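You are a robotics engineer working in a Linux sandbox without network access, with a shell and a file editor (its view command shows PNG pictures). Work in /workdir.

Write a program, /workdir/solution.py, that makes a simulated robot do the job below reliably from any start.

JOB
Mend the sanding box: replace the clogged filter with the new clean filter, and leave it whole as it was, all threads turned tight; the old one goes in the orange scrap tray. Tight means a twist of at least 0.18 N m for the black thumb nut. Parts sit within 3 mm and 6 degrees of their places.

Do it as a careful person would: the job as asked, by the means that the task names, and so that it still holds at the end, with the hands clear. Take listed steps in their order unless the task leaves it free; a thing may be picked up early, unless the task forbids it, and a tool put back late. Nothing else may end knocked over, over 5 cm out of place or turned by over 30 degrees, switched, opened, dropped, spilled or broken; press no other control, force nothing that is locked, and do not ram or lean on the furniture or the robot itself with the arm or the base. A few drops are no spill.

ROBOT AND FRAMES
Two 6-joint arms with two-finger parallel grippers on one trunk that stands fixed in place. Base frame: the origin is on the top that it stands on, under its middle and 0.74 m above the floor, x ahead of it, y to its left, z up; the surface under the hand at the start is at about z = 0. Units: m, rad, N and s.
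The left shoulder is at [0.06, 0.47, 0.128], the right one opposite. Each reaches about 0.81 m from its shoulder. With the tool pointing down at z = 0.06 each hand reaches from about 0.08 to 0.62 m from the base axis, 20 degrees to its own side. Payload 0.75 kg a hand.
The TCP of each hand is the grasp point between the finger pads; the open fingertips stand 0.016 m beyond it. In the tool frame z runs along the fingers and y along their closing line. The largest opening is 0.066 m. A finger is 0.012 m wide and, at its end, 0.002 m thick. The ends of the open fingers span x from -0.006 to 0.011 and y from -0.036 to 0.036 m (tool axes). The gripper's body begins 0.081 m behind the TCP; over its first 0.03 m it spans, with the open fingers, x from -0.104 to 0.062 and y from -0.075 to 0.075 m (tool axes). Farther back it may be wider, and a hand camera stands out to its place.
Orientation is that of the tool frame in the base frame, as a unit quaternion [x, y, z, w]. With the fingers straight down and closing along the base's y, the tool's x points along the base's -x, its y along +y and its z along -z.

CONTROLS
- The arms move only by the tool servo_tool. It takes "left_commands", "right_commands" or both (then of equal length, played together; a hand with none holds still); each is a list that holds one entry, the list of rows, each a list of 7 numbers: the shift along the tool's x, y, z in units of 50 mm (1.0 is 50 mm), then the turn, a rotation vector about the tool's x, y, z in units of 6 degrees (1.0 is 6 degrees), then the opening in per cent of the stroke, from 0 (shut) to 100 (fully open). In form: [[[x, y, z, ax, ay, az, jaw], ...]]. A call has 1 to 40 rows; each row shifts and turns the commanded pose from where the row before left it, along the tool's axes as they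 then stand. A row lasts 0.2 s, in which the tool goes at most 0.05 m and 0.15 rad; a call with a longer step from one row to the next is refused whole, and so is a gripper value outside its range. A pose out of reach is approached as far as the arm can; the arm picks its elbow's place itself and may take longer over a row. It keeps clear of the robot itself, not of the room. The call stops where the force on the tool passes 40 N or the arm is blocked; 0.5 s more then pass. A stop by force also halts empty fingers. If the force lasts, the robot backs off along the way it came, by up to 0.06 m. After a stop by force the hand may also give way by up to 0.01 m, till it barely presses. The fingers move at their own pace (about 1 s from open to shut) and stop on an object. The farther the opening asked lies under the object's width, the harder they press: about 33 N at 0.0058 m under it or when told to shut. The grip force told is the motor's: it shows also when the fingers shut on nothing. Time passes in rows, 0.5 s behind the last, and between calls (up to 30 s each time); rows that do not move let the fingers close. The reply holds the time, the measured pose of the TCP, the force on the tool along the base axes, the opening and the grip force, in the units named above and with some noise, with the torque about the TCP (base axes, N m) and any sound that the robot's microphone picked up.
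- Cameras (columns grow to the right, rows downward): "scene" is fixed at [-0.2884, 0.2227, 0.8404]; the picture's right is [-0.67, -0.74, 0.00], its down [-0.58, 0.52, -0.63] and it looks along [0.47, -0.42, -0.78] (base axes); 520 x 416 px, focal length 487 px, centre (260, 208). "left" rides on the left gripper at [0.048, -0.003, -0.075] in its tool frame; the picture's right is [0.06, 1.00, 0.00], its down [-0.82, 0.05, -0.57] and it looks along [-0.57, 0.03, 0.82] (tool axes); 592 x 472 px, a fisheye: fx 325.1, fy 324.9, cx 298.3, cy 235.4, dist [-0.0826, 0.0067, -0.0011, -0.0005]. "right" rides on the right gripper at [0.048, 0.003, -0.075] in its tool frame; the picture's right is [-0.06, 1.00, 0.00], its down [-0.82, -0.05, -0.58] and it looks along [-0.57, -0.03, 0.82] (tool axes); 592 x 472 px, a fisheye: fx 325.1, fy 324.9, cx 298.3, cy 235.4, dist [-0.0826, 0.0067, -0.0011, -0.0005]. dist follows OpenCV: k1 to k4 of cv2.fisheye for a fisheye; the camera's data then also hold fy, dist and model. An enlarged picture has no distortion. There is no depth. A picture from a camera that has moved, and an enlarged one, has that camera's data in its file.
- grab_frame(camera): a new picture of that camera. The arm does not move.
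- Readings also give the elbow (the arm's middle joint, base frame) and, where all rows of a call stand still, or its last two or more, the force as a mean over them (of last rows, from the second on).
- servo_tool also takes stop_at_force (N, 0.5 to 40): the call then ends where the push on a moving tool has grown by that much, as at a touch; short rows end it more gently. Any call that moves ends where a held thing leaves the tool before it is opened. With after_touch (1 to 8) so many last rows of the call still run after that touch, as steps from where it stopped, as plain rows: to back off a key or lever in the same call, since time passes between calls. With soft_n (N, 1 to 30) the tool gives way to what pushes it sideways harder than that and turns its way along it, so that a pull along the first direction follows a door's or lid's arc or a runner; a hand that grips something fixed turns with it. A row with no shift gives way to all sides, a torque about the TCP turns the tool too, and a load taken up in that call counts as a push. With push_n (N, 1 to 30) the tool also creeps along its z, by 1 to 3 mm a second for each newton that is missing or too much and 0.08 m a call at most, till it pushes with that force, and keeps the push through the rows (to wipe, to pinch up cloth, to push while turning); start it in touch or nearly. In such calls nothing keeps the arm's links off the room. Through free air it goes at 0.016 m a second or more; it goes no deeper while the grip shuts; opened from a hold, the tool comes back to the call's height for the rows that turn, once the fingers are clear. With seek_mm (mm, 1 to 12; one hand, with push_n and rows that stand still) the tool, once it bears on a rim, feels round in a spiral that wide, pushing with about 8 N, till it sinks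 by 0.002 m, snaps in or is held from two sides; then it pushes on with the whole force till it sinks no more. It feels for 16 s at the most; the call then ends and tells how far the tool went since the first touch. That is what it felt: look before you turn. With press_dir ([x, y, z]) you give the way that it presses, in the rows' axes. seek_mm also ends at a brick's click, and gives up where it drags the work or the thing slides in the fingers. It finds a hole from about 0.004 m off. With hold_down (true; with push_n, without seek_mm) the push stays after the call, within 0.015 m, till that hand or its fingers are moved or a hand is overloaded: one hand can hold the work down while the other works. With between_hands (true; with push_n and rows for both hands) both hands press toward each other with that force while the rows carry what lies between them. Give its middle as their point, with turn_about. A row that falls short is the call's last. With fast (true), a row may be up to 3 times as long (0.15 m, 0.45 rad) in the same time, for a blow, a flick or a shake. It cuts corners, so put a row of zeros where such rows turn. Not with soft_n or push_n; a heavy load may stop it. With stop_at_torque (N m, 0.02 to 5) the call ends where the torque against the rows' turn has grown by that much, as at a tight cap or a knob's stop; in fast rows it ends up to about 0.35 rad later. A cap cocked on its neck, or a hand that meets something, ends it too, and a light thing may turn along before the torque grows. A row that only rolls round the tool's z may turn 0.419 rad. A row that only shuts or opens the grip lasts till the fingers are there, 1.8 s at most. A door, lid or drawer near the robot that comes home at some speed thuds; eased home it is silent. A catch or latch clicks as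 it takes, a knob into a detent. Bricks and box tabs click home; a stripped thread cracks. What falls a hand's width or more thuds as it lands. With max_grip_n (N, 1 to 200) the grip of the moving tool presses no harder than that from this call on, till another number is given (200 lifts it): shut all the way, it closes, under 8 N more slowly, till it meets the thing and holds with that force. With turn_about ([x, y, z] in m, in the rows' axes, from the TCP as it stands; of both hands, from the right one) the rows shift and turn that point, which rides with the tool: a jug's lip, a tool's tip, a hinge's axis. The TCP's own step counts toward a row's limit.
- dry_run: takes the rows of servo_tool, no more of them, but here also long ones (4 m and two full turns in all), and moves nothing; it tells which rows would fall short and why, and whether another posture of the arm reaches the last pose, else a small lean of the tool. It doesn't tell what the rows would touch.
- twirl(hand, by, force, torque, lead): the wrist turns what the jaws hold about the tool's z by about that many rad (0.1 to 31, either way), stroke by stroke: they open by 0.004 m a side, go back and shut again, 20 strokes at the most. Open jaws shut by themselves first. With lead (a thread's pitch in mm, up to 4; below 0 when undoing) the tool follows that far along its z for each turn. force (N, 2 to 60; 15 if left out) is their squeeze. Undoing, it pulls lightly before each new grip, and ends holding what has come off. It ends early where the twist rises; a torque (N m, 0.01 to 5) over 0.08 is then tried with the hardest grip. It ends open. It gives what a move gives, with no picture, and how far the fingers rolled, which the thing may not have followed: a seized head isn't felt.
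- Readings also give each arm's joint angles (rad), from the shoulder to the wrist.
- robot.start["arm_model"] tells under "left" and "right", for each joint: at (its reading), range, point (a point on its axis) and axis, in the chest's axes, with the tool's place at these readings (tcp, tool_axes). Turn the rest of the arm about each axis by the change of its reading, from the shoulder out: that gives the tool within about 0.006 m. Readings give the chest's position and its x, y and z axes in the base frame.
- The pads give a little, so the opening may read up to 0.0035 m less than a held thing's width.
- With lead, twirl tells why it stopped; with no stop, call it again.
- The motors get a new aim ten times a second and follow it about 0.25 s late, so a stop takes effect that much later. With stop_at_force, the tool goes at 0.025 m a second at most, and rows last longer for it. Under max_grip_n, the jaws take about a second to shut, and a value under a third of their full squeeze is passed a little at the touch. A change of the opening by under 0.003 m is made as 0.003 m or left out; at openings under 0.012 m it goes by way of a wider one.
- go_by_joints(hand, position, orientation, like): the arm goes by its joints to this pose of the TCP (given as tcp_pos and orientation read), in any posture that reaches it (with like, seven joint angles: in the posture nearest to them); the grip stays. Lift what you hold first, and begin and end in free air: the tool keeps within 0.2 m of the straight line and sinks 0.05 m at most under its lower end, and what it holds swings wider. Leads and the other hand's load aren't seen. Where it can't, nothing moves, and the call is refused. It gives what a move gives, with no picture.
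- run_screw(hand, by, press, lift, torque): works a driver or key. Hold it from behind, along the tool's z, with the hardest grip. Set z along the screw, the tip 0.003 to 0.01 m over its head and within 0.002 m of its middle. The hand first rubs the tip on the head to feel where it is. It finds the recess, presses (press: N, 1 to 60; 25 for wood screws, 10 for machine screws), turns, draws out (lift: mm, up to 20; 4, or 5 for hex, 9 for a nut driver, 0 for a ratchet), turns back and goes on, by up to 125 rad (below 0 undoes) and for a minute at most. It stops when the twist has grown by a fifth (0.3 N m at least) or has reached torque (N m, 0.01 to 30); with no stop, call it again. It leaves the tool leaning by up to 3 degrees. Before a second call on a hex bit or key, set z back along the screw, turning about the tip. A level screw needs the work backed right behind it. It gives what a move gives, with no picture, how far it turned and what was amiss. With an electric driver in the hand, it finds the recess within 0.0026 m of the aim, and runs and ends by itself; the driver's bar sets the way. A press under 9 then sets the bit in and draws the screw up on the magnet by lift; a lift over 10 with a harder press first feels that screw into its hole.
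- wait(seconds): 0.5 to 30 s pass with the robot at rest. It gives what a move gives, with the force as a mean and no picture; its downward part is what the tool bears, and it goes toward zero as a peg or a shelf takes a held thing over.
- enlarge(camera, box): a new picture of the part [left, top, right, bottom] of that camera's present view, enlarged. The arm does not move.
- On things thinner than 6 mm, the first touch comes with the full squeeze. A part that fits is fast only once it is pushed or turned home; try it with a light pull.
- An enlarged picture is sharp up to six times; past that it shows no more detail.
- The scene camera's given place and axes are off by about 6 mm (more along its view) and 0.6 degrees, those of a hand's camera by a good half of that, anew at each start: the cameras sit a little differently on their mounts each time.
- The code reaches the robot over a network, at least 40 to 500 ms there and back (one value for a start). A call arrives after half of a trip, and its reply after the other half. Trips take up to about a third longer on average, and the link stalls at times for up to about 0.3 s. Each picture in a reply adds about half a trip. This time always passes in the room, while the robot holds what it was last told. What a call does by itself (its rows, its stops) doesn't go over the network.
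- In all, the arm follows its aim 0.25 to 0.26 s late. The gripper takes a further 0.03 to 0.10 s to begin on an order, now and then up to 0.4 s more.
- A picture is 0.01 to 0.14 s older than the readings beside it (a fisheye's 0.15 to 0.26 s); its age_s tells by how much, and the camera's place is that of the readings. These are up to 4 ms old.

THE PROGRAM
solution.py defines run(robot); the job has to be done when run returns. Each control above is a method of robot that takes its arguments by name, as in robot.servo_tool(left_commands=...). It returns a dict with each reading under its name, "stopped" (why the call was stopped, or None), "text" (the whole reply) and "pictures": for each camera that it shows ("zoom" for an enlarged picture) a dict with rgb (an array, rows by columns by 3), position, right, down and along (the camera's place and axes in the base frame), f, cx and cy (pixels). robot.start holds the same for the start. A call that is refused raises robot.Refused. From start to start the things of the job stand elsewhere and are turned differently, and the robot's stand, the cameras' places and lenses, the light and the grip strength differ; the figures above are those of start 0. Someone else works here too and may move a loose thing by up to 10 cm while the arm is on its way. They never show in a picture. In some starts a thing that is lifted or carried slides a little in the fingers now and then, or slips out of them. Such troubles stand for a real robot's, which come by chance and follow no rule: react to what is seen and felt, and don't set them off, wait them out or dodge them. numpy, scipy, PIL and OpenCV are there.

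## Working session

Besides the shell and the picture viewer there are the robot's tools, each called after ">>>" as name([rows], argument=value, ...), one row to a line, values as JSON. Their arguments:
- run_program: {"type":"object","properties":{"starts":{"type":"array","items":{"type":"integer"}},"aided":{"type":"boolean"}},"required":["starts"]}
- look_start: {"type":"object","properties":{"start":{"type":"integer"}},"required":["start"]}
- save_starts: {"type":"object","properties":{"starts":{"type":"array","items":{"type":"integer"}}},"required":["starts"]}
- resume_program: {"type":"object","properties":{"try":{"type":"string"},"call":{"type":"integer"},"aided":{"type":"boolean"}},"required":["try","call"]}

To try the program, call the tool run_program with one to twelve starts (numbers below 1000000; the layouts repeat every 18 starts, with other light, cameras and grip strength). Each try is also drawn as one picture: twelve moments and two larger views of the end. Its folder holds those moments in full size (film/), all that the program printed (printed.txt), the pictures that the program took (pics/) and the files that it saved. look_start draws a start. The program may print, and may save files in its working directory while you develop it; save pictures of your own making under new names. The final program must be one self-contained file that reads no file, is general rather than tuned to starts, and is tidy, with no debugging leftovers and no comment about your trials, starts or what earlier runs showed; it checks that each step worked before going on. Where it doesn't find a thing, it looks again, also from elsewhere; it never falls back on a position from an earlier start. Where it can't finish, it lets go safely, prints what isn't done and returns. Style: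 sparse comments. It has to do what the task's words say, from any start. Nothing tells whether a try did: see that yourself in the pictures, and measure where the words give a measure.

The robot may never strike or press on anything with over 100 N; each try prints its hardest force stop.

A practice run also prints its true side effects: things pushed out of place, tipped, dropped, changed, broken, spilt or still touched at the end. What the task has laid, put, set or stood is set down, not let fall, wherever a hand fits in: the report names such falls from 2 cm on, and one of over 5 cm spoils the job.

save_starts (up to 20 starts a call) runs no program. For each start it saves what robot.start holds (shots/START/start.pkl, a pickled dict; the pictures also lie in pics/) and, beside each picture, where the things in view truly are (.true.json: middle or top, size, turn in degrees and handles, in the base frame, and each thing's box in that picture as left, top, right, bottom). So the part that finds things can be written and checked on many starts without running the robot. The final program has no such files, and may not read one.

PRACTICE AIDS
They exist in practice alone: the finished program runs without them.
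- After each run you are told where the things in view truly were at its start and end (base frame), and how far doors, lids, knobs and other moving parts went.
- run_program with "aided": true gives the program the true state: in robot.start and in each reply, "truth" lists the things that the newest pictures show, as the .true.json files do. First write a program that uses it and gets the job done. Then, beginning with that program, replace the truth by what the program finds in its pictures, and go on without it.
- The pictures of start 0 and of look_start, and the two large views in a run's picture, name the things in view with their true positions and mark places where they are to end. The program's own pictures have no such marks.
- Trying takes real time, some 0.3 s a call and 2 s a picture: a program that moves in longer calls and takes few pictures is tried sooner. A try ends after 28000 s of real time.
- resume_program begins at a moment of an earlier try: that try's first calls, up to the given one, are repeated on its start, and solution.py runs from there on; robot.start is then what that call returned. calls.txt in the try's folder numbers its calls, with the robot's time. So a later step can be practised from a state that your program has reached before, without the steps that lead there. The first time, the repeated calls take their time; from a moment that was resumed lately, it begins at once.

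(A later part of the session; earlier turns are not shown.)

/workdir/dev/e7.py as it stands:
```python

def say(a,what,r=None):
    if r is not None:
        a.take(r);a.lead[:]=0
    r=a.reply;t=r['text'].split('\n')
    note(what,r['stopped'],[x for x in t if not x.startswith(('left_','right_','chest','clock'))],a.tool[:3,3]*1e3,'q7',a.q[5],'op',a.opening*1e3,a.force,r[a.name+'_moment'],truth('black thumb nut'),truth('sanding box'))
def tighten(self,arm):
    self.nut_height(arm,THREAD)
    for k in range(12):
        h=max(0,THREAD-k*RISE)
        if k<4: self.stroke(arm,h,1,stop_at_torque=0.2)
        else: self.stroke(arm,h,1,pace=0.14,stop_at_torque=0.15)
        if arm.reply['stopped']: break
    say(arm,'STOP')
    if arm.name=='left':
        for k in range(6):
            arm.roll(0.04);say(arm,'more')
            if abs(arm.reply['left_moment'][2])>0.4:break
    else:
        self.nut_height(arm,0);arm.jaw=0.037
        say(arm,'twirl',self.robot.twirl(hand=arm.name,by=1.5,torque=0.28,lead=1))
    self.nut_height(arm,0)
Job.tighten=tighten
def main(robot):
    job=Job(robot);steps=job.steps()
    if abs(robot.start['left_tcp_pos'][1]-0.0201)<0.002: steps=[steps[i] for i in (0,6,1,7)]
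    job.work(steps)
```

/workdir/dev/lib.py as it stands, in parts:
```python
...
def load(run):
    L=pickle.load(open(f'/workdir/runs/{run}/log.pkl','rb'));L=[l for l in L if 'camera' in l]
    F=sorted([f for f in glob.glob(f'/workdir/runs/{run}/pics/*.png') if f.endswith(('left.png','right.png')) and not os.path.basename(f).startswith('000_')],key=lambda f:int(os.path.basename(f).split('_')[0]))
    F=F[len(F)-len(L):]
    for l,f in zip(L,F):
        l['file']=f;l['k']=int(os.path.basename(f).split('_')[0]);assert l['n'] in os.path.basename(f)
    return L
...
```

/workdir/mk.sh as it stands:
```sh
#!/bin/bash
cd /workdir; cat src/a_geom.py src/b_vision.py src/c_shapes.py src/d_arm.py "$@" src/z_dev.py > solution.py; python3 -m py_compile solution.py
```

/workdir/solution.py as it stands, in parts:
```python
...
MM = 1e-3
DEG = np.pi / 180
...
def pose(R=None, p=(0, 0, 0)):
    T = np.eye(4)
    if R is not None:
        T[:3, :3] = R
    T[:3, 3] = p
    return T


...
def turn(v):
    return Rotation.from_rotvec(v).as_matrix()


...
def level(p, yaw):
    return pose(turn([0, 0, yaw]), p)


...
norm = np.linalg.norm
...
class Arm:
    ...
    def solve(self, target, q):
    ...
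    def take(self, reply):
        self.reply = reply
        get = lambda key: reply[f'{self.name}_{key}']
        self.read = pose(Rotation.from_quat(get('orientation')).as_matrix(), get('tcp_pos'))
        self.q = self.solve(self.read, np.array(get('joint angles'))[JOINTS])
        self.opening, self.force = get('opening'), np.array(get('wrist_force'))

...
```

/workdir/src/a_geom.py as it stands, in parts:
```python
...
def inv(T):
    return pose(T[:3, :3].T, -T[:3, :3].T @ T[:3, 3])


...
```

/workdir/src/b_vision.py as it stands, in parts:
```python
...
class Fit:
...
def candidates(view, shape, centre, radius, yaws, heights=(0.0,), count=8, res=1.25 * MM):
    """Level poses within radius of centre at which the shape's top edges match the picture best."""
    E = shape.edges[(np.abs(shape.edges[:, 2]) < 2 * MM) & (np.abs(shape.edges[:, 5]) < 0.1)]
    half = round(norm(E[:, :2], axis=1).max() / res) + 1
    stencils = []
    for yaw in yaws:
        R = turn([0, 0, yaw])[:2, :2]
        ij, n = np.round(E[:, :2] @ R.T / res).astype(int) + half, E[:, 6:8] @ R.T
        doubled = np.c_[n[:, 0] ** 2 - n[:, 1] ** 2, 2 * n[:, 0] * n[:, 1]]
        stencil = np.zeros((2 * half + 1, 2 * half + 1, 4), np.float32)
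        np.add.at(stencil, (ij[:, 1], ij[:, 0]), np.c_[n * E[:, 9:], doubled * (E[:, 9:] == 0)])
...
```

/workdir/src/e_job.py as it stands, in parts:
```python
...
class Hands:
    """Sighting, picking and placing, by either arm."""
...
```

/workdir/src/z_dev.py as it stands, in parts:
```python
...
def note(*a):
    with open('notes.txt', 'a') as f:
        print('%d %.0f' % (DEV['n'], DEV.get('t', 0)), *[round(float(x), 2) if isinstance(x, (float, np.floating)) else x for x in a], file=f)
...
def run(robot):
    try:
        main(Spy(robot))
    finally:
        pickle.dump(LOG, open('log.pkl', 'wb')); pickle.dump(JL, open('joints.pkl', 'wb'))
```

>>> run_program(starts=[0,1,7,4], aided=true)

```text
start 0: the program crashed; ended at 24 s after 14 calls; force stops 0; side effects: none; picture: runs/010_start0/film.png
truly, at the start (base frame, m): clean filter middle [0.106, -0.282, 0.03], turned -99.0 degrees; slatted grille middle [0.16, -0.045, 0.095], turned -90.0 degrees; black thumb nut middle [0.16, 0.033, 0.094], turned -90.0 degrees; black thumb nut middle [0.16, -0.123, 0.094], turned -90.0 degrees; clogged filter middle [0.16, -0.045, 0.062], turned -90.0 degrees; scrap tray top [0.185, 0.155, 0.014], turned -90.0 degrees; sanding box middle [0.175, -0.045, 0.056], turned -90.0 degrees; repair board middle [0.21, -0.045, 0.005], turned -90.0 degrees; orange scrap tray middle [0.185, 0.155, 0.023], turned -90.0 degrees; sanding box leaflet middle [0.532, -0.03, 0.133], turned -78.0 degrees
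truly, at the end (base frame, m): clean filter middle [0.106, -0.282, 0.03], turned -99.0 degrees; slatted grille middle [0.16, -0.045, 0.095], turned -90.0 degrees; black thumb nut middle [0.16, 0.033, 0.094], turned -90.0 degrees; black thumb nut middle [0.16, -0.123, 0.094], turned -90.0 degrees; clogged filter middle [0.16, -0.045, 0.062], turned -90.0 degrees; scrap tray top [0.185, 0.155, 0.014], turned -90.0 degrees; sanding box middle [0.175, -0.045, 0.056], turned -90.0 degrees; repair board middle [0.21, -0.045, 0.005], turned -90.0 degrees; orange scrap tray middle [0.185, 0.155, 0.023], turned -90.0 degrees; sanding box leaflet middle [0.532, -0.03, 0.133], turned -78.0 degrees
Traceback (most recent call last):
  File "solution.py", line 1076, in run
    main(Spy(robot))
    ~~~~^^^^^^^^^^^^
  File "solution.py", line 1044, in main
    job.work(steps)
    ~~~~~~~~^^^^^^^
  File "solution.py", line 1014, in work
    self.attempt(arm, step)
    ~~~~~~~~~~~~^^^^^^^^^^^
  File "solution.py", line 995, in attempt
    return step(arm)
  File "solution.py", line 876, in take_nut_off
    self.reach_stud(arm, 0)
    ~~~~~~~~~~~~~~~^^^^^^^^
  File "solution.py", line 869, in reach_stud
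    self.find(arm, self.box, yaw=self.yaw)
    ~~~~~~~~~^^^^^^^^^^^^^^^^^^^^^^^^^^^^^
  File "solution.py", line 660, in find
    if self.overlook(arm, part, **options) or self.scan(arm, part) and self.overlook(arm, part):
       ~~~~~~~~~~~~~^^^^^^^^^^^^^^^^^^^^^^
  File "solution.py", line 653, in overlook
    return self.sight(arm, part, 0.05, **options)
           ~~~~~~~~~~^^^^^^^^^^^^^^^^^^^^^^^^^^^^
  File "solution.py", line 635, in sight
    fits += search(view, part.shape, part.place[:3, 3], radius, yaws, np.arange(-14, 15, 7) * MM,
            ~~~~~~^^^^^^^^^^^^^^^^^^^^^^^^^^^^^^^^^^^^^^^^^^^^^^^^^^^^^^^^^^^^^^^^^^^^^^^^^^^^^^^
  File "solution.py", line 294, in search
    for T in candidates(view, shape, centre, radius, yaws, heights)]
             ~~~~~~~~~~^^^^^^^^^^^^^^^^^^^^^^^^^^^^^^^^^^^^^^^^^^^^
  File "solution.py", line 258, in candidates
    half = round(norm(E[:, :2], axis=1).max() / res) + 1
                 ~~~~~~~~~~~~~~~~~~~~~~~~~~^^
ValueError: zero-size array to reduction operation maximum which has no identity

start 1: the program crashed; ended at 23 s after 14 calls; force stops 0; side effects: none; picture: runs/010_start1/film.png
truly, at the start (base frame, m): clean filter middle [0.163, -0.249, 0.03], turned 36.0 degrees; slatted grille middle [0.16, 0.005, 0.095], turned -90.0 degrees; black thumb nut middle [0.16, 0.083, 0.094], turned -90.0 degrees; black thumb nut middle [0.16, -0.073, 0.094], turned -90.0 degrees; clogged filter middle [0.16, 0.005, 0.062], turned -90.0 degrees; scrap tray top [0.185, 0.205, 0.014], turned -90.0 degrees; sanding box leaflet middle [0.482, 0.065, 0.133], turned -92.0 degrees; orange scrap tray middle [0.185, 0.205, 0.023], turned -90.0 degrees; sanding box middle [0.175, 0.005, 0.056], turned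 -90.0 degrees; repair board middle [0.21, 0.005, 0.005], turned -90.0 degrees
truly, at the end (base frame, m): clean filter middle [0.163, -0.249, 0.03], turned 36.0 degrees; slatted grille middle [0.16, 0.005, 0.095], turned -90.0 degrees; black thumb nut middle [0.16, 0.083, 0.094], turned -90.0 degrees; black thumb nut middle [0.16, -0.073, 0.094], turned -90.0 degrees; clogged filter middle [0.16, 0.005, 0.062], turned -90.0 degrees; scrap tray top [0.185, 0.205, 0.014], turned -90.0 degrees; sanding box middle [0.175, 0.005, 0.056], turned -90.0 degrees; repair board middle [0.21, 0.005, 0.005], turned -90.0 degrees; orange scrap tray middle [0.185, 0.205, 0.023], turned -90.0 degrees; sanding box leaflet middle [0.482, 0.065, 0.133], turned -92.0 degrees
Traceback (most recent call last):
  File "solution.py", line 1076, in run
    main(Spy(robot))
    ~~~~^^^^^^^^^^^^
  File "solution.py", line 1044, in main
    job.work(steps)
    ~~~~~~~~^^^^^^^
  File "solution.py", line 1014, in work
    self.attempt(arm, step)
    ~~~~~~~~~~~~^^^^^^^^^^^
  File "solution.py", line 995, in attempt
    return step(arm)
  File "solution.py", line 876, in take_nut_off
    self.reach_stud(arm, 0)
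    ~~~~~~~~~~~~~~~^^^^^^^^
  File "solution.py", line 869, in reach_stud
    self.find(arm, self.box, yaw=self.yaw)
    ~~~~~~~~~^^^^^^^^^^^^^^^^^^^^^^^^^^^^^
  File "solution.py", line 660, in find
    if self.overlook(arm, part, **options) or self.scan(arm, part) and self.overlook(arm, part):
       ~~~~~~~~~~~~~^^^^^^^^^^^^^^^^^^^^^^
  File "solution.py", line 653, in overlook
    return self.sight(arm, part, 0.05, **options)
           ~~~~~~~~~~^^^^^^^^^^^^^^^^^^^^^^^^^^^^
  File "solution.py", line 635, in sight
    fits += search(view, part.shape, part.place[:3, 3], radius, yaws, np.arange(-14, 15, 7) * MM,
            ~~~~~~^^^^^^^^^^^^^^^^^^^^^^^^^^^^^^^^^^^^^^^^^^^^^^^^^^^^^^^^^^^^^^^^^^^^^^^^^^^^^^^
  File "solution.py", line 294, in search
    for T in candidates(view, shape, centre, radius, yaws, heights)]
             ~~~~~~~~~~^^^^^^^^^^^^^^^^^^^^^^^^^^^^^^^^^^^^^^^^^^^^
  File "solution.py", line 258, in candidates
    half = round(norm(E[:, :2], axis=1).max() / res) + 1
                 ~~~~~~~~~~~~~~~~~~~~~~~~~~^^
ValueError: zero-size array to reduction operation maximum which has no identity

start 7: the program crashed; ended at 23 s after 14 calls; force stops 0; side effects: none; picture: runs/010_start7/film.png
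truly, at the start (base frame, m): clean filter middle [0.083, -0.286, 0.03], turned -15.0 degrees; slatted grille middle [0.16, -0.045, 0.095], turned -90.0 degrees; black thumb nut middle [0.16, 0.033, 0.094], turned -90.0 degrees; black thumb nut middle [0.16, -0.123, 0.094], turned -90.0 degrees; clogged filter middle [0.16, -0.045, 0.062], turned -90.0 degrees; scrap tray top [0.185, 0.155, 0.014], turned -90.0 degrees; sanding box middle [0.175, -0.045, 0.056], turned -90.0 degrees; repair board middle [0.21, -0.045, 0.005], turned -90.0 degrees; orange scrap tray middle [0.185, 0.155, 0.023], turned -90.0 degrees; sanding box leaflet middle [0.518, -0.08, 0.133], turned -81.0 degrees
truly, at the end (base frame, m): clean filter middle [0.083, -0.286, 0.03], turned -15.0 degrees; slatted grille middle [0.16, -0.045, 0.095], turned -90.0 degrees; black thumb nut middle [0.16, 0.033, 0.094], turned -90.0 degrees; black thumb nut middle [0.16, -0.123, 0.094], turned -90.0 degrees; clogged filter middle [0.16, -0.045, 0.062], turned -90.0 degrees; scrap tray top [0.185, 0.155, 0.014], turned -90.0 degrees; sanding box middle [0.175, -0.045, 0.056], turned -90.0 degrees; repair board middle [0.21, -0.045, 0.005], turned -90.0 degrees; orange scrap tray middle [0.185, 0.155, 0.023], turned -90.0 degrees; sanding box leaflet middle [0.518, -0.08, 0.133], turned -81.0 degrees
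Traceback (most recent call last):
  File "solution.py", line 1076, in run
    main(Spy(robot))
    ~~~~^^^^^^^^^^^^
  File "solution.py", line 1044, in main
    job.work(steps)
    ~~~~~~~~^^^^^^^
  File "solution.py", line 1014, in work
    self.attempt(arm, step)
    ~~~~~~~~~~~~^^^^^^^^^^^
  File "solution.py", line 995, in attempt
    return step(arm)
  File "solution.py", line 876, in take_nut_off
    self.reach_stud(arm, 0)
    ~~~~~~~~~~~~~~~^^^^^^^^
  File "solution.py", line 869, in reach_stud
    self.find(arm, self.box, yaw=self.yaw)
    ~~~~~~~~~^^^^^^^^^^^^^^^^^^^^^^^^^^^^^
  File "solution.py", line 660, in find
    if self.overlook(arm, part, **options) or self.scan(arm, part) and self.overlook(arm, part):
       ~~~~~~~~~~~~~^^^^^^^^^^^^^^^^^^^^^^
  File "solution.py", line 653, in overlook
    return self.sight(arm, part, 0.05, **options)
           ~~~~~~~~~~^^^^^^^^^^^^^^^^^^^^^^^^^^^^
  File "solution.py", line 635, in sight
    fits += search(view, part.shape, part.place[:3, 3], radius, yaws, np.arange(-14, 15, 7) * MM,
            ~~~~~~^^^^^^^^^^^^^^^^^^^^^^^^^^^^^^^^^^^^^^^^^^^^^^^^^^^^^^^^^^^^^^^^^^^^^^^^^^^^^^^
  File "solution.py", line 294, in search
    for T in candidates(view, shape, centre, radius, yaws, heights)]
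             ~~~~~~~~~~^^^^^^^^^^^^^^^^^^^^^^^^^^^^^^^^^^^^^^^^^^^^
  File "solution.py", line 258, in candidates
    half = round(norm(E[:, :2], axis=1).max() / res) + 1
                 ~~~~~~~~~~~~~~~~~~~~~~~~~~^^
ValueError: zero-size array to reduction operation maximum which has no identity

start 4: the program crashed; ended at 26 s after 15 calls; force stops 0; side effects: none; picture: runs/010_start4/film.png
truly, at the start (base frame, m): clean filter middle [0.124, -0.289, 0.03], turned -55.0 degrees; slatted grille middle [0.16, -0.045, 0.095], turned -90.0 degrees; black thumb nut middle [0.16, 0.033, 0.094], turned -90.0 degrees; black thumb nut middle [0.16, -0.123, 0.094], turned -90.0 degrees; clogged filter middle [0.16, -0.045, 0.062], turned -90.0 degrees; scrap tray top [0.185, 0.155, 0.014], turned -90.0 degrees; sanding box leaflet middle [0.498, -0.077, 0.133], turned -88.0 degrees; sanding box middle [0.175, -0.045, 0.056], turned -90.0 degrees; repair board middle [0.21, -0.045, 0.005], turned -90.0 degrees; orange scrap tray middle [0.185, 0.155, 0.023], turned -90.0 degrees
truly, at the end (base frame, m): clean filter middle [0.124, -0.289, 0.03], turned -55.0 degrees; slatted grille middle [0.16, -0.045, 0.095], turned -90.0 degrees; black thumb nut middle [0.16, 0.033, 0.094], turned -90.0 degrees; black thumb nut middle [0.16, -0.123, 0.094], turned -90.0 degrees; clogged filter middle [0.16, -0.045, 0.062], turned -90.0 degrees; scrap tray top [0.185, 0.155, 0.014], turned -90.0 degrees; sanding box middle [0.175, -0.045, 0.056], turned -90.0 degrees; repair board middle [0.21, -0.045, 0.005], turned -90.0 degrees; orange scrap tray middle [0.185, 0.155, 0.023], turned -90.0 degrees; sanding box leaflet middle [0.498, -0.077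, 0.133], turned -88.0 degrees
Traceback (most recent call last):
  File "solution.py", line 1076, in run
    main(Spy(robot))
    ~~~~^^^^^^^^^^^^
  File "solution.py", line 1044, in main
    job.work(steps)
    ~~~~~~~~^^^^^^^
  File "solution.py", line 1014, in work
    self.attempt(arm, step)
    ~~~~~~~~~~~~^^^^^^^^^^^
  File "solution.py", line 995, in attempt
    return step(arm)
  File "solution.py", line 876, in take_nut_off
    self.reach_stud(arm, 0)
    ~~~~~~~~~~~~~~~^^^^^^^^
  File "solution.py", line 869, in reach_stud
    self.find(arm, self.box, yaw=self.yaw)
    ~~~~~~~~~^^^^^^^^^^^^^^^^^^^^^^^^^^^^^
  File "solution.py", line 660, in find
    if self.overlook(arm, part, **options) or self.scan(arm, part) and self.overlook(arm, part):
       ~~~~~~~~~~~~~^^^^^^^^^^^^^^^^^^^^^^
  File "solution.py", line 653, in overlook
    return self.sight(arm, part, 0.05, **options)
           ~~~~~~~~~~^^^^^^^^^^^^^^^^^^^^^^^^^^^^
  File "solution.py", line 635, in sight
    fits += search(view, part.shape, part.place[:3, 3], radius, yaws, np.arange(-14, 15, 7) * MM,
            ~~~~~~^^^^^^^^^^^^^^^^^^^^^^^^^^^^^^^^^^^^^^^^^^^^^^^^^^^^^^^^^^^^^^^^^^^^^^^^^^^^^^^
  File "solution.py", line 294, in search
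    for T in candidates(view, shape, centre, radius, yaws, heights)]
             ~~~~~~~~~~^^^^^^^^^^^^^^^^^^^^^^^^^^^^^^^^^^^^^^^^^^^^
  File "solution.py", line 258, in candidates
    half = round(norm(E[:, :2], axis=1).max() / res) + 1
                 ~~~~~~~~~~~~~~~~~~~~~~~~~~^^
ValueError: zero-size array to reduction operation maximum which has no identity
```

```bash
cd /workdir; cat > dev/ed.py <<'E'
def sub(f,a,b):
    f='/workdir/'+f;s=open(f).read();assert s.count(a)==1,(f,s.count(a),a);open(f,'w').write(s.replace(a,b,1))
def between(f,a,b,new):
    f='/workdir/'+f;s=open(f).read();i=s.index(a);j=s.index(b,i+1) if b else len(s);open(f,'w').write(s[:i]+new+s[j:])
E
python3 - <<'E'
exec(open('/workdir/dev/ed.py').read())
sub('src/b_vision.py','(np.abs(shape.edges[:, 2]) < 2 * MM)','(np.abs(shape.edges[:, 2]) < 4 * MM)')
sub('src/z_dev.py','''    finally:''','''    except Exception as e:
        import traceback; note('CRASH', traceback.format_exc()); print('CRASH', repr(e))
    finally:''')
E
cat > dev/mock.py <<'E'
# kinematic stand-in that only exercises the code paths
import os,pickle,json,sys,numpy as np,cv2
os.makedirs('/tmp/mock',exist_ok=True);os.chdir('/tmp/mock');os.system('rm -f *.txt')
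G={};exec(open('/workdir/solution.py').read(),G);globals().update({k:v for k,v in G.items() if not k.startswith('__')})
S=pickle.load(open(f'/workdir/shots/{sys.argv[1] if len(sys.argv)>1 else 1}/start.pkl','rb'))
class Bot:
    class Refused(Exception):pass
    def __init__(s):
        s.start=S;s.r={k:v for k,v in S.items() if k!='pictures'};s.K={n:Arm(s,n) for n in ('left','right')};s.r['text']='';s.r['stopped']=None;s.turn={'left':0,'right':0}
    def servo_tool(s,**k):
        s.r['stopped']=None
        for n,a in s.K.items():
            if n+'_commands' not in k:continue
            rows=k[n+'_commands'][0];assert 1<=len(rows)<=40
            T=a.read;q=a.q
            for r in rows:
                r=np.array(r);assert norm(r[:3])<=1.0001 and (norm(r[3:6])*6*DEG<=.15 or (not r[:5].any() and abs(r[5])*6*DEG<=.419)),r
                T=T@pose(turn(r[3:6]*6*DEG),r[:3]*.05);q=a.solve(T,q)
                if r[6]==0 and not r[:2].any(): s.turn[n]+=r[5]*6*DEG
            if not (np.all(q>a.limits[:,0]-.02) and np.all(q<a.limits[:,1]+.02)): print('LIMIT',n,q,T[:3,3])
            s.r[n+'_tcp_pos']=T[:3,3];s.r[n+'_orientation']=Rotation.from_matrix(T[:3,:3]).as_quat();s.r[n+'_joint angles']=np.insert(q,2,0)
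            s.r[n+'_opening']=r[6]*.00066 if r[6]>0 else (s.r[n+'_opening'] if s.r[n+'_opening']<.027 and s.was[n]==0 else .0265 if s.r[n+'_opening']>.03 else .006)
            s.was[n]=r[6];s.r[n+'_moment']=[0,0,0]
            if 'stop_at_torque' in k and s.turn[n]>-12:s.r['stopped']='torque';s.r[n+'_moment']=[0,0,.3]
            a.take(s.r);s.r['clock']+=len(rows)*.2+.7
        return dict(s.r)
    was={'left':1,'right':1}
    def twirl(s,**k):return dict(s.r)
    def wait(s,**k):return dict(s.r)
    def grab_frame(s,camera):
        p=dict(S['pictures'][camera])
        if camera!='scene':
            C=s.K[camera].read@s.K[camera].given_mount;p.update(position=C[:3,3],right=C[:3,0],down=C[:3,1],along=C[:3,2])
        return dict(pictures={camera:p})
fit0,cand0=G['fit'],G['candidates']
def fit(view,shape,prior,*a,**k):
    if view.dist is None:return fit0(view,shape,prior,*a,**k)
    fit0(view,shape,prior,*a,**k);return Fit(prior,.9,200)
def cand(view,shape,centre,*a,**k):
    c=cand0(view,shape,centre,*a,**k);return c if view.dist is None else [level(centre,0)]
G['fit']=fit;G['candidates']=cand
G['run'](Bot())
os.system('grep -A30 CRASH notes.txt; grep -e MISHAP -e ===== notes.txt; tail -1 notes.txt')
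E
./mk.sh src/e_job.py dev/e7.py; time python3 dev/mock.py
```

```text
44 63 CRASH Traceback (most recent call last):
  File "<string>", line 1076, in run
  File "<string>", line 1044, in main
  File "<string>", line 1014, in work
  File "<string>", line 995, in attempt
  File "<string>", line 876, in take_nut_off
  File "<string>", line 869, in reach_stud
  File "<string>", line 660, in find
  File "<string>", line 652, in overlook
  File "<string>", line 597, in travel
Mishap: the left hand falls short of its aim

11 15 ===== taking off the left nut
17 25 MISHAP the left hand falls short of its aim
26 38 MISHAP the left hand falls short of its aim
35 51 MISHAP the left hand falls short of its aim
44 63 MISHAP the left hand falls short of its aim

Trying again: the left hand falls short of its aim.
Trying again: the left hand falls short of its aim.
Trying again: the left hand falls short of its aim.
CRASH Mishap('the left hand falls short of its aim')
real	0m1.672s
user	0m1.820s
sys	0m0.040s
```

```bash
cd /workdir; head -16 /tmp/mock/trace.txt | cut -c1-200; head -5 /tmp/mock/notes.txt
```

```text
1 2.5 l step [268.01 302.12 262.62] miss [-1.99  2.12  2.62 -0.47 -0.58 -0.03] lead [ -2. -17.   7.   0.  -2.  -2.] F [ 0.2 -1.4  0.3] op 66.0
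2 4.6 l step [269.59 340.   150.02] miss [-0.41 -0.    0.02  0.07 -0.05 -0.  ] lead [ -2. -17.   7.   2.  -2.  -2.] F [ 0.2 -1.4  0.3] op 66.0
4 6.1 l step [271.36 338.67 193.82] miss [ 1.78 -1.32  3.82 -0.24 -0.39 -0.01] lead [ -2. -17.  -7.   2.   2.  -2.] F [ 0.2 -1.4  0.3] op 66.0
5 7.6 l step [239.37 329.32 220.08] miss [-0.63 -0.68  0.08 -0.14  0.11  0.04] lead [  2. -17.  -7.   2.   2.   2.] F [ 0.2 -1.4  0.3] op 66.0
6 10.1 r step [ 268.02 -302.12  262.62] miss [-1.98 -2.12  2.62  0.47 -0.58  0.03] lead [ -2. -17.   7.   0.  -2.  -2.] F [ 0.7 -0.1  0.2] op 66.0
7 12.2 r step [ 269.59 -340.    150.02] miss [-0.41  0.    0.02 -0.07 -0.05  0.  ] lead [ -2. -17.   7.   2.  -2.  -2.] F [ 0.7 -0.1  0.2] op 66.0
9 13.7 r step [ 271.36 -338.67  193.82] miss [ 1.78  1.33  3.82  0.24 -0.39  0.01] lead [ -2. -17.  -7.   2.   2.  -2.] F [ 0.7 -0.1  0.2] op 66.0
10 15.2 r step [ 239.37 -329.32  220.08] miss [-0.63  0.68  0.08  0.14  0.11 -0.04] lead [  2. -17.  -7.   2.   2.   2.] F [ 0.7 -0.1  0.2] op 66.0
12 19.3 l step [154.16  34.26 179.42] miss [  0.65  -1.11 -14.58   1.61   0.88  -0.24] lead [ 2. 17. -7. -7.  2. -2.] F [ 0.2 -1.4  0.3] op 66.0
13 20.400000000000002 l step [153.15  37.86 209.15] miss [-0.36  2.49 15.15 -1.9  -0.42  0.26] lead [  2. -17.  -7.  -2.   2.   2.] F [ 0.2 -1.4  0.3] op 66.0
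14 21.500000000000004 l step [153.84  33.67 178.2 ] miss [  0.33  -1.7  -15.8    1.96   0.46  -0.21] lead [ 1. 17. -7. -2.  3. -2.] F [ 0.2 -1.4  0.3] op 66.0
15 22.600000000000005 l step [153.16  37.87 209.15] miss [-0.36  2.5  15.15 -1.9  -0.42  0.25] lead [  1. -17.  -7.  -2.   2.   2.] F [ 0.2 -1.4  0.3] op 66.0
16 23.700000000000006 l step [153.83  33.66 178.2 ] miss [  0.32  -1.7  -15.8    1.97   0.45  -0.22] lead [ 1. 17. -7. -2.  3. -2.] F [ 0.2 -1.4  0.3] op 66.0
17 24.800000000000008 l step [152.99  37.83 209.15] miss [-0.52  2.46 15.15 -1.91 -0.4   0.24] lead [  1. -17.  -7.  -2.   2.   2.] F [ 0.2 -1.4  0.3] op 66.0
19 27.600000000000005 l step [153.58  35.07 204.03] miss [  0.59  -2.76 -15.12   1.9    0.42  -0.03] lead [ 1. 17. -7. -2.  2.  2.] F [ 0.2 -1.4  0.3] op 66.0
20 30.300000000000004 l step [152.28  41.5  244.18] miss [-0.71  3.67 15.03 -1.91 -0.4  -0.02] lead [  1. -17.  -7.  -2.   2.   2.] F [ 0.2 -1.4  0.3] op 66.0
3 5 left mount 0.9 200 [ 0. -0. -0.  0.  0.  0.]
8 12 right mount 0.9 200 [-0. -0. -0.  0.  0.  0.]
11 15 scene 0.66 [153.7    5.37  85.69] 90.36
11 15 ===== taking off the left nut
17 25 MISHAP the left hand falls short of its aim
```

```bash
cd /workdir; sed -i "s/^G\['fit'\]=fit;/G['FRICTION']*=0;G['fit']=fit;/" dev/mock.py; time python3 dev/mock.py
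```

```text
570 644 CRASH Traceback (most recent call last):
  File "<string>", line 1076, in run
  File "<string>", line 1044, in main
  File "<string>", line 1014, in work
  File "<string>", line 995, in attempt
  File "<string>", line 928, in fit_filter
  File "<string>", line 934, in check
Mishap: the clean filter does not sit in its place

11 15 ===== taking off the left nut
104 141 ===== taking off the right nut
197 268 ===== taking off the grille
239 315 ===== putting the clogged filter in the tray
292 377 ===== fitting the clean filter
360 450 MISHAP the clean filter does not sit in its place
430 514 MISHAP the clean filter does not sit in its place
500 579 MISHAP the clean filter does not sit in its place
570 644 MISHAP the clean filter does not sit in its place

Trying again: the clean filter does not sit in its place.
Trying again: the clean filter does not sit in its place.
Trying again: the clean filter does not sit in its place.
CRASH Mishap('the clean filter does not sit in its place')
real	0m15.363s
user	0m15.437s
sys	0m0.133s
```

```bash
cd /workdir; python3 - <<'E'
exec(open('/workdir/dev/ed.py').read())
sub('dev/mock.py',"G['run'](Bot())","""low0=Hands.lower;FLOOR=[-1]
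def low(s,arm,place,*a,**k):
    FLOOR[0]=(place@inv(arm.held))[2,3];r=low0(s,arm,place,*a,**k);FLOOR[0]=-1;return r
Hands.lower=low
G['run'](Bot())""")
sub('dev/mock.py',"s.was[n]=r[6];","s.r[n+'_wrist_force']=[0,0,9*(T[2,3]<FLOOR[0])];s.was[n]=r[6];")
E
time python3 dev/mock.py
```

```text
11 15 ===== taking off the left nut
96 134 ===== taking off the right nut
181 253 ===== taking off the grille
215 293 ===== putting the clogged filter in the tray
260 348 ===== fitting the clean filter
327 424 ===== fitting the grille
378 483 ===== fitting and tightening the left nut
469 606 ===== fitting and tightening the right nut
553 716 r nut height 0.9 200 [ 0. -0. -0.] []
real	0m16.813s
user	0m16.830s
sys	0m0.175s
```

>>> run_program(starts=[0,1,7,4], aided=true)

```text
start 0: the program ran to its end; ended at 1056 s after 776 calls; force stops 0; side effects: none; picture: runs/011_start0/film.png
truly, at the start (base frame, m): clean filter middle [0.106, -0.282, 0.03], turned -99.0 degrees; slatted grille middle [0.16, -0.045, 0.095], turned -90.0 degrees; black thumb nut middle [0.16, 0.033, 0.094], turned -90.0 degrees; black thumb nut middle [0.16, -0.123, 0.094], turned -90.0 degrees; clogged filter middle [0.16, -0.045, 0.062], turned -90.0 degrees; scrap tray top [0.185, 0.155, 0.014], turned -90.0 degrees; sanding box middle [0.175, -0.045, 0.056], turned -90.0 degrees; repair board middle [0.21, -0.045, 0.005], turned -90.0 degrees; orange scrap tray middle [0.185, 0.155, 0.023], turned -90.0 degrees; sanding box leaflet middle [0.532, -0.03, 0.133], turned -78.0 degrees
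truly, at the end (base frame, m): clean filter middle [0.106, -0.282, 0.03], turned -99.0 degrees; slatted grille middle [0.16, -0.045, 0.094], turned -90.0 degrees; black thumb nut middle [0.16, 0.033, 0.094], turned -175.0 degrees; black thumb nut middle [0.16, -0.123, 0.094], turned 104.0 degrees; clogged filter middle [0.16, -0.045, 0.062], turned -90.0 degrees; scrap tray top [0.185, 0.155, 0.014], turned -90.0 degrees; orange scrap tray middle [0.185, 0.155, 0.023], turned -90.0 degrees; sanding box middle [0.175, -0.045, 0.056], turned -90.0 degrees; repair board middle [0.21, -0.045, 0.005], turned -90.0 degrees; sanding box leaflet middle [0.532, -0.03, 0.133], turned -78.0 degrees
Trying again: the left nut is not on its stud.
Trying again: the right nut is not on its stud.
Trying again: the right nut is not on its stud.

start 1: the program ran to its end; ended at 508 s after 360 calls; force stops 4, the hardest at 55 N; side effects: sander filter old is still touched; picture: runs/011_start1/film.png
truly, at the start (base frame, m): clean filter middle [0.163, -0.249, 0.03], turned 36.0 degrees; slatted grille middle [0.16, 0.005, 0.095], turned -90.0 degrees; black thumb nut middle [0.16, 0.083, 0.094], turned -90.0 degrees; black thumb nut middle [0.16, -0.073, 0.094], turned -90.0 degrees; clogged filter middle [0.16, 0.005, 0.062], turned -90.0 degrees; scrap tray top [0.185, 0.205, 0.014], turned -90.0 degrees; sanding box leaflet middle [0.482, 0.065, 0.133], turned -92.0 degrees; orange scrap tray middle [0.185, 0.205, 0.023], turned -90.0 degrees; sanding box middle [0.175, 0.005, 0.056], turned -90.0 degrees; repair board middle [0.21, 0.005, 0.005], turned -90.0 degrees
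truly, at the end (base frame, m): clean filter middle [0.163, -0.249, 0.03], turned 36.0 degrees; slatted grille middle [0.277, 0.377, 0.011], turned 0.0 degrees; black thumb nut middle [0.304, 0.065, 0.018], turned -144.0 degrees; black thumb nut middle [0.303, -0.055, 0.018], turned -141.0 degrees; clogged filter middle [0.228, 0.184, 0.046], turned 0.0 degrees; scrap tray top [0.186, 0.203, 0.014], turned -90.0 degrees; orange scrap tray middle [0.186, 0.203, 0.023], turned -90.0 degrees; repair board middle [0.21, 0.005, 0.005], turned -90.0 degrees; sanding box middle [0.175, 0.005, 0.056], turned -90.0 degrees; sanding box leaflet middle [0.482, 0.065, 0.133], turned -92.0 degrees
Trying again: the left hand was stopped.
Trying again: the left hand was stopped.
Trying again: the left hand was stopped.
CRASH Mishap('the left hand was stopped')

start 7: the program ran to its end; ended at 730 s after 531 calls; force stops 4, the hardest at 54 N; side effects: sander filter old is still touched; picture: runs/011_start7/film.png
truly, at the start (base frame, m): clean filter middle [0.083, -0.286, 0.03], turned -15.0 degrees; slatted grille middle [0.16, -0.045, 0.095], turned -90.0 degrees; black thumb nut middle [0.16, 0.033, 0.094], turned -90.0 degrees; black thumb nut middle [0.16, -0.123, 0.094], turned -90.0 degrees; clogged filter middle [0.16, -0.045, 0.062], turned -90.0 degrees; scrap tray top [0.185, 0.155, 0.014], turned -90.0 degrees; sanding box middle [0.175, -0.045, 0.056], turned -90.0 degrees; repair board middle [0.21, -0.045, 0.005], turned -90.0 degrees; orange scrap tray middle [0.185, 0.155, 0.023], turned -90.0 degrees; sanding box leaflet middle [0.518, -0.08, 0.133], turned -81.0 degrees
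truly, at the end (base frame, m): clean filter middle [0.083, -0.286, 0.03], turned -15.0 degrees; slatted grille middle [0.275, 0.322, 0.011], turned 1.0 degrees; black thumb nut middle [0.302, 0.017, 0.018], turned -135.0 degrees; black thumb nut middle [0.302, -0.108, 0.018], turned 131.0 degrees; clogged filter middle [0.153, 0.17, 0.045], turned 0.0 degrees; scrap tray top [0.185, 0.154, 0.014], turned -90.0 degrees; orange scrap tray middle [0.185, 0.154, 0.023], turned -90.0 degrees; sanding box middle [0.177, -0.048, 0.056], turned -92.0 degrees; repair board middle [0.21, -0.045, 0.005], turned -90.0 degrees; sanding box leaflet middle [0.518, -0.08, 0.133], turned -81.0 degrees
Trying again: the right nut is not on its stud.
Trying again: the right nut is not on its stud.
Trying again: the right nut slipped out of the fingers.
Trying again: the left hand was stopped.
Trying again: the left hand was stopped.
Trying again: the left hand was stopped.
CRASH Mishap('the left hand was stopped')

start 4: the program ran to its end; ended at 700 s after 463 calls; force stops 0; side effects: none; picture: runs/011_start4/film.png
truly, at the start (base frame, m): clean filter middle [0.124, -0.289, 0.03], turned -55.0 degrees; slatted grille middle [0.16, -0.045, 0.095], turned -90.0 degrees; black thumb nut middle [0.16, 0.033, 0.094], turned -90.0 degrees; black thumb nut middle [0.16, -0.123, 0.094], turned -90.0 degrees; clogged filter middle [0.16, -0.045, 0.062], turned -90.0 degrees; scrap tray top [0.185, 0.155, 0.014], turned -90.0 degrees; sanding box leaflet middle [0.498, -0.077, 0.133], turned -88.0 degrees; sanding box middle [0.175, -0.045, 0.056], turned -90.0 degrees; repair board middle [0.21, -0.045, 0.005], turned -90.0 degrees; orange scrap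 tray middle [0.185, 0.155, 0.023], turned -90.0 degrees
truly, at the end (base frame, m): clean filter middle [0.124, -0.289, 0.03], turned -55.0 degrees; slatted grille middle [0.16, -0.045, 0.095], turned -90.0 degrees; black thumb nut middle [0.302, 0.014, 0.018], turned -142.0 degrees; black thumb nut middle [0.16, -0.123, 0.1], turned 61.0 degrees; clogged filter middle [0.16, -0.045, 0.062], turned -90.0 degrees; scrap tray top [0.185, 0.155, 0.014], turned -90.0 degrees; sanding box middle [0.175, -0.045, 0.056], turned -90.0 degrees; repair board middle [0.21, -0.045, 0.005], turned -90.0 degrees; orange scrap tray middle [0.185, 0.155, 0.023], turned -90.0 degrees; sanding box leaflet middle [0.498, -0.077, 0.133], turned -88.0 degrees; folded blue t-shirt middle [0.31, 0.653, 0.031], turned -89.0 degrees; folded blue t-shirt middle [0.313, 0.657, 0.01], turned -91.0 degrees
Trying again: the right nut is not on its stud.
Trying again: the right nut is not on its stud.
Trying again: the right nut is not on its stud.
CRASH Mishap('the right nut is not on its stud')
```

```bash
cd /workdir; grep -v -e 'sees box' runs/011_start0/notes.txt | grep -v 'stroke.* -5\.[34]' | sed 's/  */ /g' | cut -c1-330 | head -90
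```

```text
3 6 left mount 0.96 118 [ 1.49 2.05 10.61 -0.16 0.22 -0.12]
8 14 right mount 0.96 118 [ 2.08 -3.26 0.13 0.06 -0.26 0.03]
11 16 scene 0.82 [171.56 -44.35 86.2 ] 90.89
11 16 ===== taking off the left nut
108 149 l nut height 0.47 93 [0.18 0.22 6.58] [([0.16, 0.033, 0.1], -143.0, 0), ([0.16, -0.123, 0.094], -90.0, 0)]
110 151 l grips left nut 26.5 [-1.23 -0.66 -1.86 0.22 -0.44 0.38]
114 154 l pull 5.06 [-0.6 -1.1 -3.2]
120 162 l feels left nut 0.73 74 [-0.24 0.06 -1.87 0.16 0.48 0.38]
129 174 l lowered left nut [-0.39 -0.19 1.01 0.06 -0.18 0. ] aim 1.0 [ 1.6 -2.4 7.6] [([0.3, 0.014, 0.018], -140.0, 1), ([0.16, -0.123, 0.094], -90.0, 0)]
136 182 l sees left nut 0.6 93 [301.85 11.02 21.1 ] -90.0 tilt 0.0 err [-0.49 3.48 3.41]
136 182 ===== fitting and tightening the left nut
139 185 l sees left nut 0.76 100 [301.82 16.43 23.81] -90.0 tilt 0.01 err [-0.49 3.48 3.41]
142 188 l sees left nut 0.75 93 [301.41 11.86 19.73] -90.0 tilt 0.15 err [-0.49 3.48 3.41]
144 190 l sees left nut 0.72 92 [301.71 10.62 21.3 ] -90.0 tilt 0.22 err [-0.49 3.48 3.41]
149 194 l sees left nut 0.66 92 [301.39 11.31 21.58] -90.0 tilt 0.32 err [-0.49 3.48 3.41]
152 198 l sees left nut 0.64 93 [301.47 10.87 19.03] -90.0 tilt 0.41 err [-0.49 3.48 3.41]
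153 199 l grips left nut 26.2 [ 0.99 -0.97 -0.66 0.25 -0.09 0.09]
158 206 l feels left nut 0.72 74 [ 0.89 -0.1 1.6 0.23 0.16 0.09]
161 210 l feels left nut 0.66 74 [ 0.87 -0.08 1.68 0.29 0.3 0.09]
181 233 l lowered left nut [-0.55 0.21 2.08 0.07 0.07 -0.08] aim 1.5 [-0.4 0.6 6.8] [([0.16, 0.033, 0.1], -139.0, 0), ([0.16, -0.123, 0.094], -90.0, 0)]
189 239 l nut height 0.15 89 [0.05 0.04 7.55] [([0.16, 0.033, 0.1], -139.0, 0), ([0.16, -0.123, 0.094], -90.0, 0)]
189 239 MISHAP the left nut is not on its stud
210 261 l nut height 0.56 92 [ 0.12 -0.22 5.96] [([0.16, 0.033, 0.1], -139.0, 0), ([0.16, -0.123, 0.094], -90.0, 0)]
222 276 l stroke 5.5 5.39 26.5 [ 0.82 0.47 12.36] [0.4 2.7 1.7] [0.08, -0.01, 0.04] [([0.16, 0.033, 0.1], -88.0, 0), ([0.16, -0.123, 0.094], -90.0, 0)]
231 290 l stroke 4.64 5.39 26.0 [-0.06 -0.45 10.24] [0.8 1.8 4.8] [0.22, -0.04, 0.06] [([0.16, 0.033, 0.099], -36.0, 0), ([0.16, -0.123, 0.094], -90.0, 0)]
244 307 l stroke 3.78 5.4 26.7 [-0.11 -0.85 10.43] [0. 1.1 5.5] [-0.16, 0.06, 0.0] [([0.16, 0.033, 0.098], 17.0, 0), ([0.16, -0.123, 0.094], -90.0, 0)]
255 322 l stroke 2.92 5.39 26.9 [-0.55 -0.85 7.78] [-1. 3. 7.9] [-0.13, 0.05, 0.02] [([0.16, 0.033, 0.097], 68.0, 0), ([0.16, -0.123, 0.094], -90.0, 0)]
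264 341 l stroke 2.06 5.39 26.2 [-1.74 -1.96 6.56] [-0.2 -0.1 9.3] [0.03, 0.2, 0.06] [([0.16, 0.034, 0.096], 118.0, 0), ([0.16, -0.122, 0.094], -90.0, 0)]
273 360 l stroke 1.2 5.39 26.5 [-0.36 -0.39 6.92] [-0.9 -1. 5.8] [0.27, -0.09, 0.05] [([0.16, 0.034, 0.095], 169.0, 0), ([0.16, -0.122, 0.094], -90.0, 0)]
288 385 l stroke 0.34 5.39 26.9 [-0.76 -0.53 6.23] [-1. 1.4 7.5] [-0.08, 0.13, 0.1] [([0.16, 0.034, 0.095], -140.0, 0), ([0.16, -0.122, 0.094], -90.0, 0)]
295 394 left stopped stopped in row 4 (left hand): the torque grew by the amount asked; the commanded pose is now the measured one
295 394 l stroke 0.0 0.4 26.5 [-0.34 0.91 7.94] [ 0.2 -0.1 0.2] [0.04, -0.03, -0.19] [([0.16, 0.034, 0.095], -165.0, 0), ([0.16, -0.122, 0.094], -90.0, 0)]
295 394 STOP stopped in row 4 (left hand): the torque grew by the amount asked; the commanded pose is now the measured one ["left joints allow a turn about the tool's z of: [5.236, -0.698]", 'stopped in row 4 (left hand): the torque grew by the amount asked; the commanded pose is now the measured one'] [161.9 30.5 108.6] q7 2.29
296 395 more None ["left joints allow a turn about the tool's z of: [5.236, -0.698]"] [161.9 30.5 108.6] q7 2.29 op 26.2 [-1.2 3.1 -0.7] [-0.15, 0.0, 0.23] [([0.16, 0.034, 0.095], -165.0, 0), ([0.16, -0.122, 0.094], -90.0, 0)] [([0.175, -0.044, 0.056], -90.0, 0)]
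297 396 more None ["left joints allow a turn about the tool's z of: [5.236, -0.698]"] [162. 30.5 108.6] q7 2.25 op 26.2 [-0.2 -0.4 0. ] [0.19, 0.14, 0.26] [([0.16, 0.034, 0.094], -167.0, 0), ([0.16, -0.122, 0.094], -90.0, 0)] [([0.175, -0.044, 0.056], -90.0, 0)]
298 397 more None ["left joints allow a turn about the tool's z of: [5.236, -0.873]"] [162. 30.4 108.6] q7 2.22 op 26.2 [ 0.3 2.5 -0.3] [0.03, -0.02, 0.35] [([0.16, 0.034, 0.094], -169.0, 0), ([0.16, -0.122, 0.094], -90.0, 0)] [([0.175, -0.044, 0.056], -90.0, 0)]
299 398 more None ["left joints allow a turn about the tool's z of: [5.061, -0.873]"] [162. 30.4 108.6] q7 2.18 op 26.2 [ 0.4 -0.8 1. ] [0.16, 0.09, 0.36] [([0.16, 0.034, 0.094], -171.0, 0), ([0.16, -0.122, 0.094], -90.0, 0)] [([0.175, -0.044, 0.056], -90.0, 0)]
300 398 more None ["left joints allow a turn about the tool's z of: [5.061, -0.873]"] [162. 30.4 108.6] q7 2.14 op 26.2 [-0.9 0.6 0.1] [0.18, 0.12, 0.37] [([0.16, 0.034, 0.094], -173.0, 0), ([0.16, -0.122, 0.094], -90.0, 0)] [([0.175, -0.044, 0.056], -90.0, 0)]
301 399 more None ["left joints allow a turn about the tool's z of: [5.061, -0.873]"] [162.1 30.4 108.6] q7 2.1 op 26.2 [-0.2 0.8 0. ] [0.11, 0.11, 0.43] [([0.16, 0.034, 0.094], -175.0, 0), ([0.16, -0.122, 0.094], -90.0, 0)] [([0.175, -0.044, 0.056], -90.0, 0)]
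308 404 l nut height 0.56 93 [ 0.04 -0.07 0.06] [([0.16, 0.034, 0.094], -175.0, 0), ([0.16, -0.122, 0.094], -90.0, 0)]
313 415 ===== taking off the right nut
400 534 r nut height 0.21 81 [-1.38 -0.74 16.46] [([0.16, 0.034, 0.094], -175.0, 0), ([0.16, -0.122, 0.1], -145.0, 0)]
400 534 MISHAP the right nut is not on its stud
484 652 r nut height 0.17 84 [-1.02 -0.41 11.07] [([0.16, 0.033, 0.094], -175.0, 0), ([0.16, -0.122, 0.1], 166.0, 0)]
484 652 MISHAP the right nut is not on its stud
566 764 r nut height 0.46 95 [-0.8 0.35 7.57] [([0.16, 0.033, 0.094], -175.0, 0), ([0.16, -0.122, 0.1], 121.0, 0)]
574 773 r grips right nut 26.9 [-2.18 0.08 1.5 0.03 0.34 -0.04]
579 776 r pull 4.86 [-0.4 -0.2 -2.3]
585 785 r feels right nut 0.08 54 [-0.67 -0.32 1.65 0.44 -3.24 0.03]
595 797 r lowered right nut [ 1.15 1.11 3.39 0.19 -0.06 0.2 ] aim 2.5 [0.6 1.2 9.3] [([0.16, 0.033, 0.094], -175.0, 0), ([0.302, -0.103, 0.018], 120.0, 1)]
602 805 r sees right nut 0.1 88 [ 307.28 -113.95 27.01] 90.14 tilt 0.0 err [ 1.79 -0.25 3.89]
603 805 r sees right nut 0.73 95 [ 304.13 -108.18 24.06] 90.43 tilt 0.03 err [ 1.79 -0.25 3.89]
603 805 ===== fitting and tightening the right nut
606 809 r sees right nut 0.73 98 [ 302.65 -109.9 26.22] 90.43 tilt 0.08 err [ 1.79 -0.25 3.89]
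609 812 r sees right nut 0.73 96 [ 304.58 -107.88 23.36] 90.43 tilt 0.03 err [ 1.79 -0.25 3.89]
614 817 r sees right nut 0.7 95 [ 304.21 -107.72 23.13] 90.43 tilt 0.08 err [ 1.79 -0.25 3.89]
616 819 r sees right nut 0.68 95 [ 304.95 -108. 22.65] 90.43 tilt 0.18 err [ 1.79 -0.25 3.89]
617 820 r grips right nut 26.9 [ 0.27 0.66 -0.15 0.16 0.31 0.19]
622 827 r feels right nut 0.83 75 [ 1.04 -0.17 0.43 0.13 -0.64 0.19]
626 832 r feels right nut 0.85 75 [ 1.08 -0.2 0.37 0.09 -0.96 0.19]
636 844 r lowered right nut [-1.57 0.63 8.17 0.31 0.12 0.01] aim 6.0 [-0.6 -2.1 15.8] [([0.16, 0.033, 0.094], -175.0, 0), ([0.158, -0.123, 0.109], 121.0, 1)]
639 846 r feels right nut 0.88 75 [ 0.99 -0.19 0.5 0.04 -0.74 0.19]
665 874 r lowered right nut [ 0.06 -0.63 1.2 -0.17 -0.01 0.15] aim 0.0 [-1.1 -3. 5.8] [([0.16, 0.033, 0.094], -175.0, 0), ([0.16, -0.123, 0.1], 121.0, 0)]
672 879 r nut height 0.69 94 [ 0.18 -0.22 5.97] [([0.16, 0.033, 0.094], -175.0, 0), ([0.16, -0.123, 0.1], 121.0, 0)]
684 894 r stroke 5.5 5.38 26.2 [-0.82 -0.49 11.29] [-0.3 -2.5 13.4] [-0.01, 0.04, 0.02] [([0.16, 0.033, 0.094], -175.0, 0), ([0.16, -0.123, 0.1], 174.0, 0)]
700 914 r stroke 4.64 5.39 26.7 [ 0.04 -0.56 7.37] [1.2 1.4 1.9] [0.03, -0.2, 0.03] [([0.16, 0.033, 0.094], -175.0, 0), ([0.16, -0.123, 0.099], -133.0, 0)]
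710 929 r stroke 3.78 5.39 26.7 [-0.66 -0.53 9.59] [-1.2 -4.1 5.8] [0.08, 0.19, 0.03] [([0.16, 0.033, 0.094], -175.0, 0), ([0.16, -0.123, 0.098], -82.0, 0)]
717 940 r stroke 2.92 5.39 26.0 [-0.55 -0.66 10.06] [-1.4 -3.1 7.6] [0.07, -0.06, 0.01] [([0.16, 0.033, 0.094], -175.0, 0), ([0.16, -0.123, 0.097], -32.0, 0)]
727 959 r stroke 2.06 5.39 26.5 [ 0.02 -0.52 7.69] [-0.6 -0.8 9.6] [-0.1, 0.11, 0.02] [([0.16, 0.033, 0.094], -175.0, 0), ([0.16, -0.123, 0.096], 21.0, 0)]
736 978 r stroke 1.2 5.38 26.9 [-0.14 -0.59 7.76] [-0.3 1.6 12.6] [-0.17, -0.14, 0.05] [([0.16, 0.033, 0.094], -175.0, 0), ([0.16, -0.123, 0.095], 72.0, 0)]
745 996 r stroke 0.34 5.38 26.5 [-0.47 -0.46 5.4 ] [-1.6 2.1 4.7] [0.12, -0.3, 0.15] [([0.16, 0.033, 0.094], -175.0, 0), ([0.16, -0.123, 0.095], 123.0, 0)]
753 1006 right stopped stopped in row 3 (right hand): the torque grew by the amount asked; the commanded pose is now the measured one
753 1006 r stroke 0.0 0.23 26.0 [ 0.7 -0.02 8.41] [0.7 0.1 0.8] [-0.08, 0.05, -0.23] [([0.16, 0.033, 0.094], -175.0, 0), ([0.16, -0.123, 0.094], 110.0, 0)]
753 1006 STOP stopped in row 3 (right hand): the torque grew by the amount asked; the commanded pose is now the measured one ["right joints allow a turn about the tool's z of: [5.411, -0.524]", 'stopped in row 3 (right hand): the torque grew by the amount asked; the commanded pose is now the measured one'] [ 163.4 -128.5 108.5] 
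760 1012 r nut height 0.64 94 [ 0.15 -0.07 0.06] [([0.16, 0.033, 0.094], -175.0, 0), ([0.16, -0.123, 0.094], 111.0, 0)]
761 1039 twirl the twist at the wrist rose to the torque asked for ['fingers rolled: 0.663', 'strokes: 2', 'stopped: the twist at the wrist rose to the torque asked for'] [ 161.3 -130.3 104. ] q7 0.56 op 65.5 [ 0. -1. 0.5] [-0.02, -0.01, -0.01] [([0.16, 0.033, 0.094], -175.0, 0), ([0.16, -0.123, 0.094], 104.0, 0)] [([0.175, -0.0
770 1046 r nut height 0.64 95 [-0.08 -0.29 -0.53] [([0.16, 0.033, 0.094], -175.0, 0), ([0.16, -0.123, 0.094], 104.0, 0)]
```

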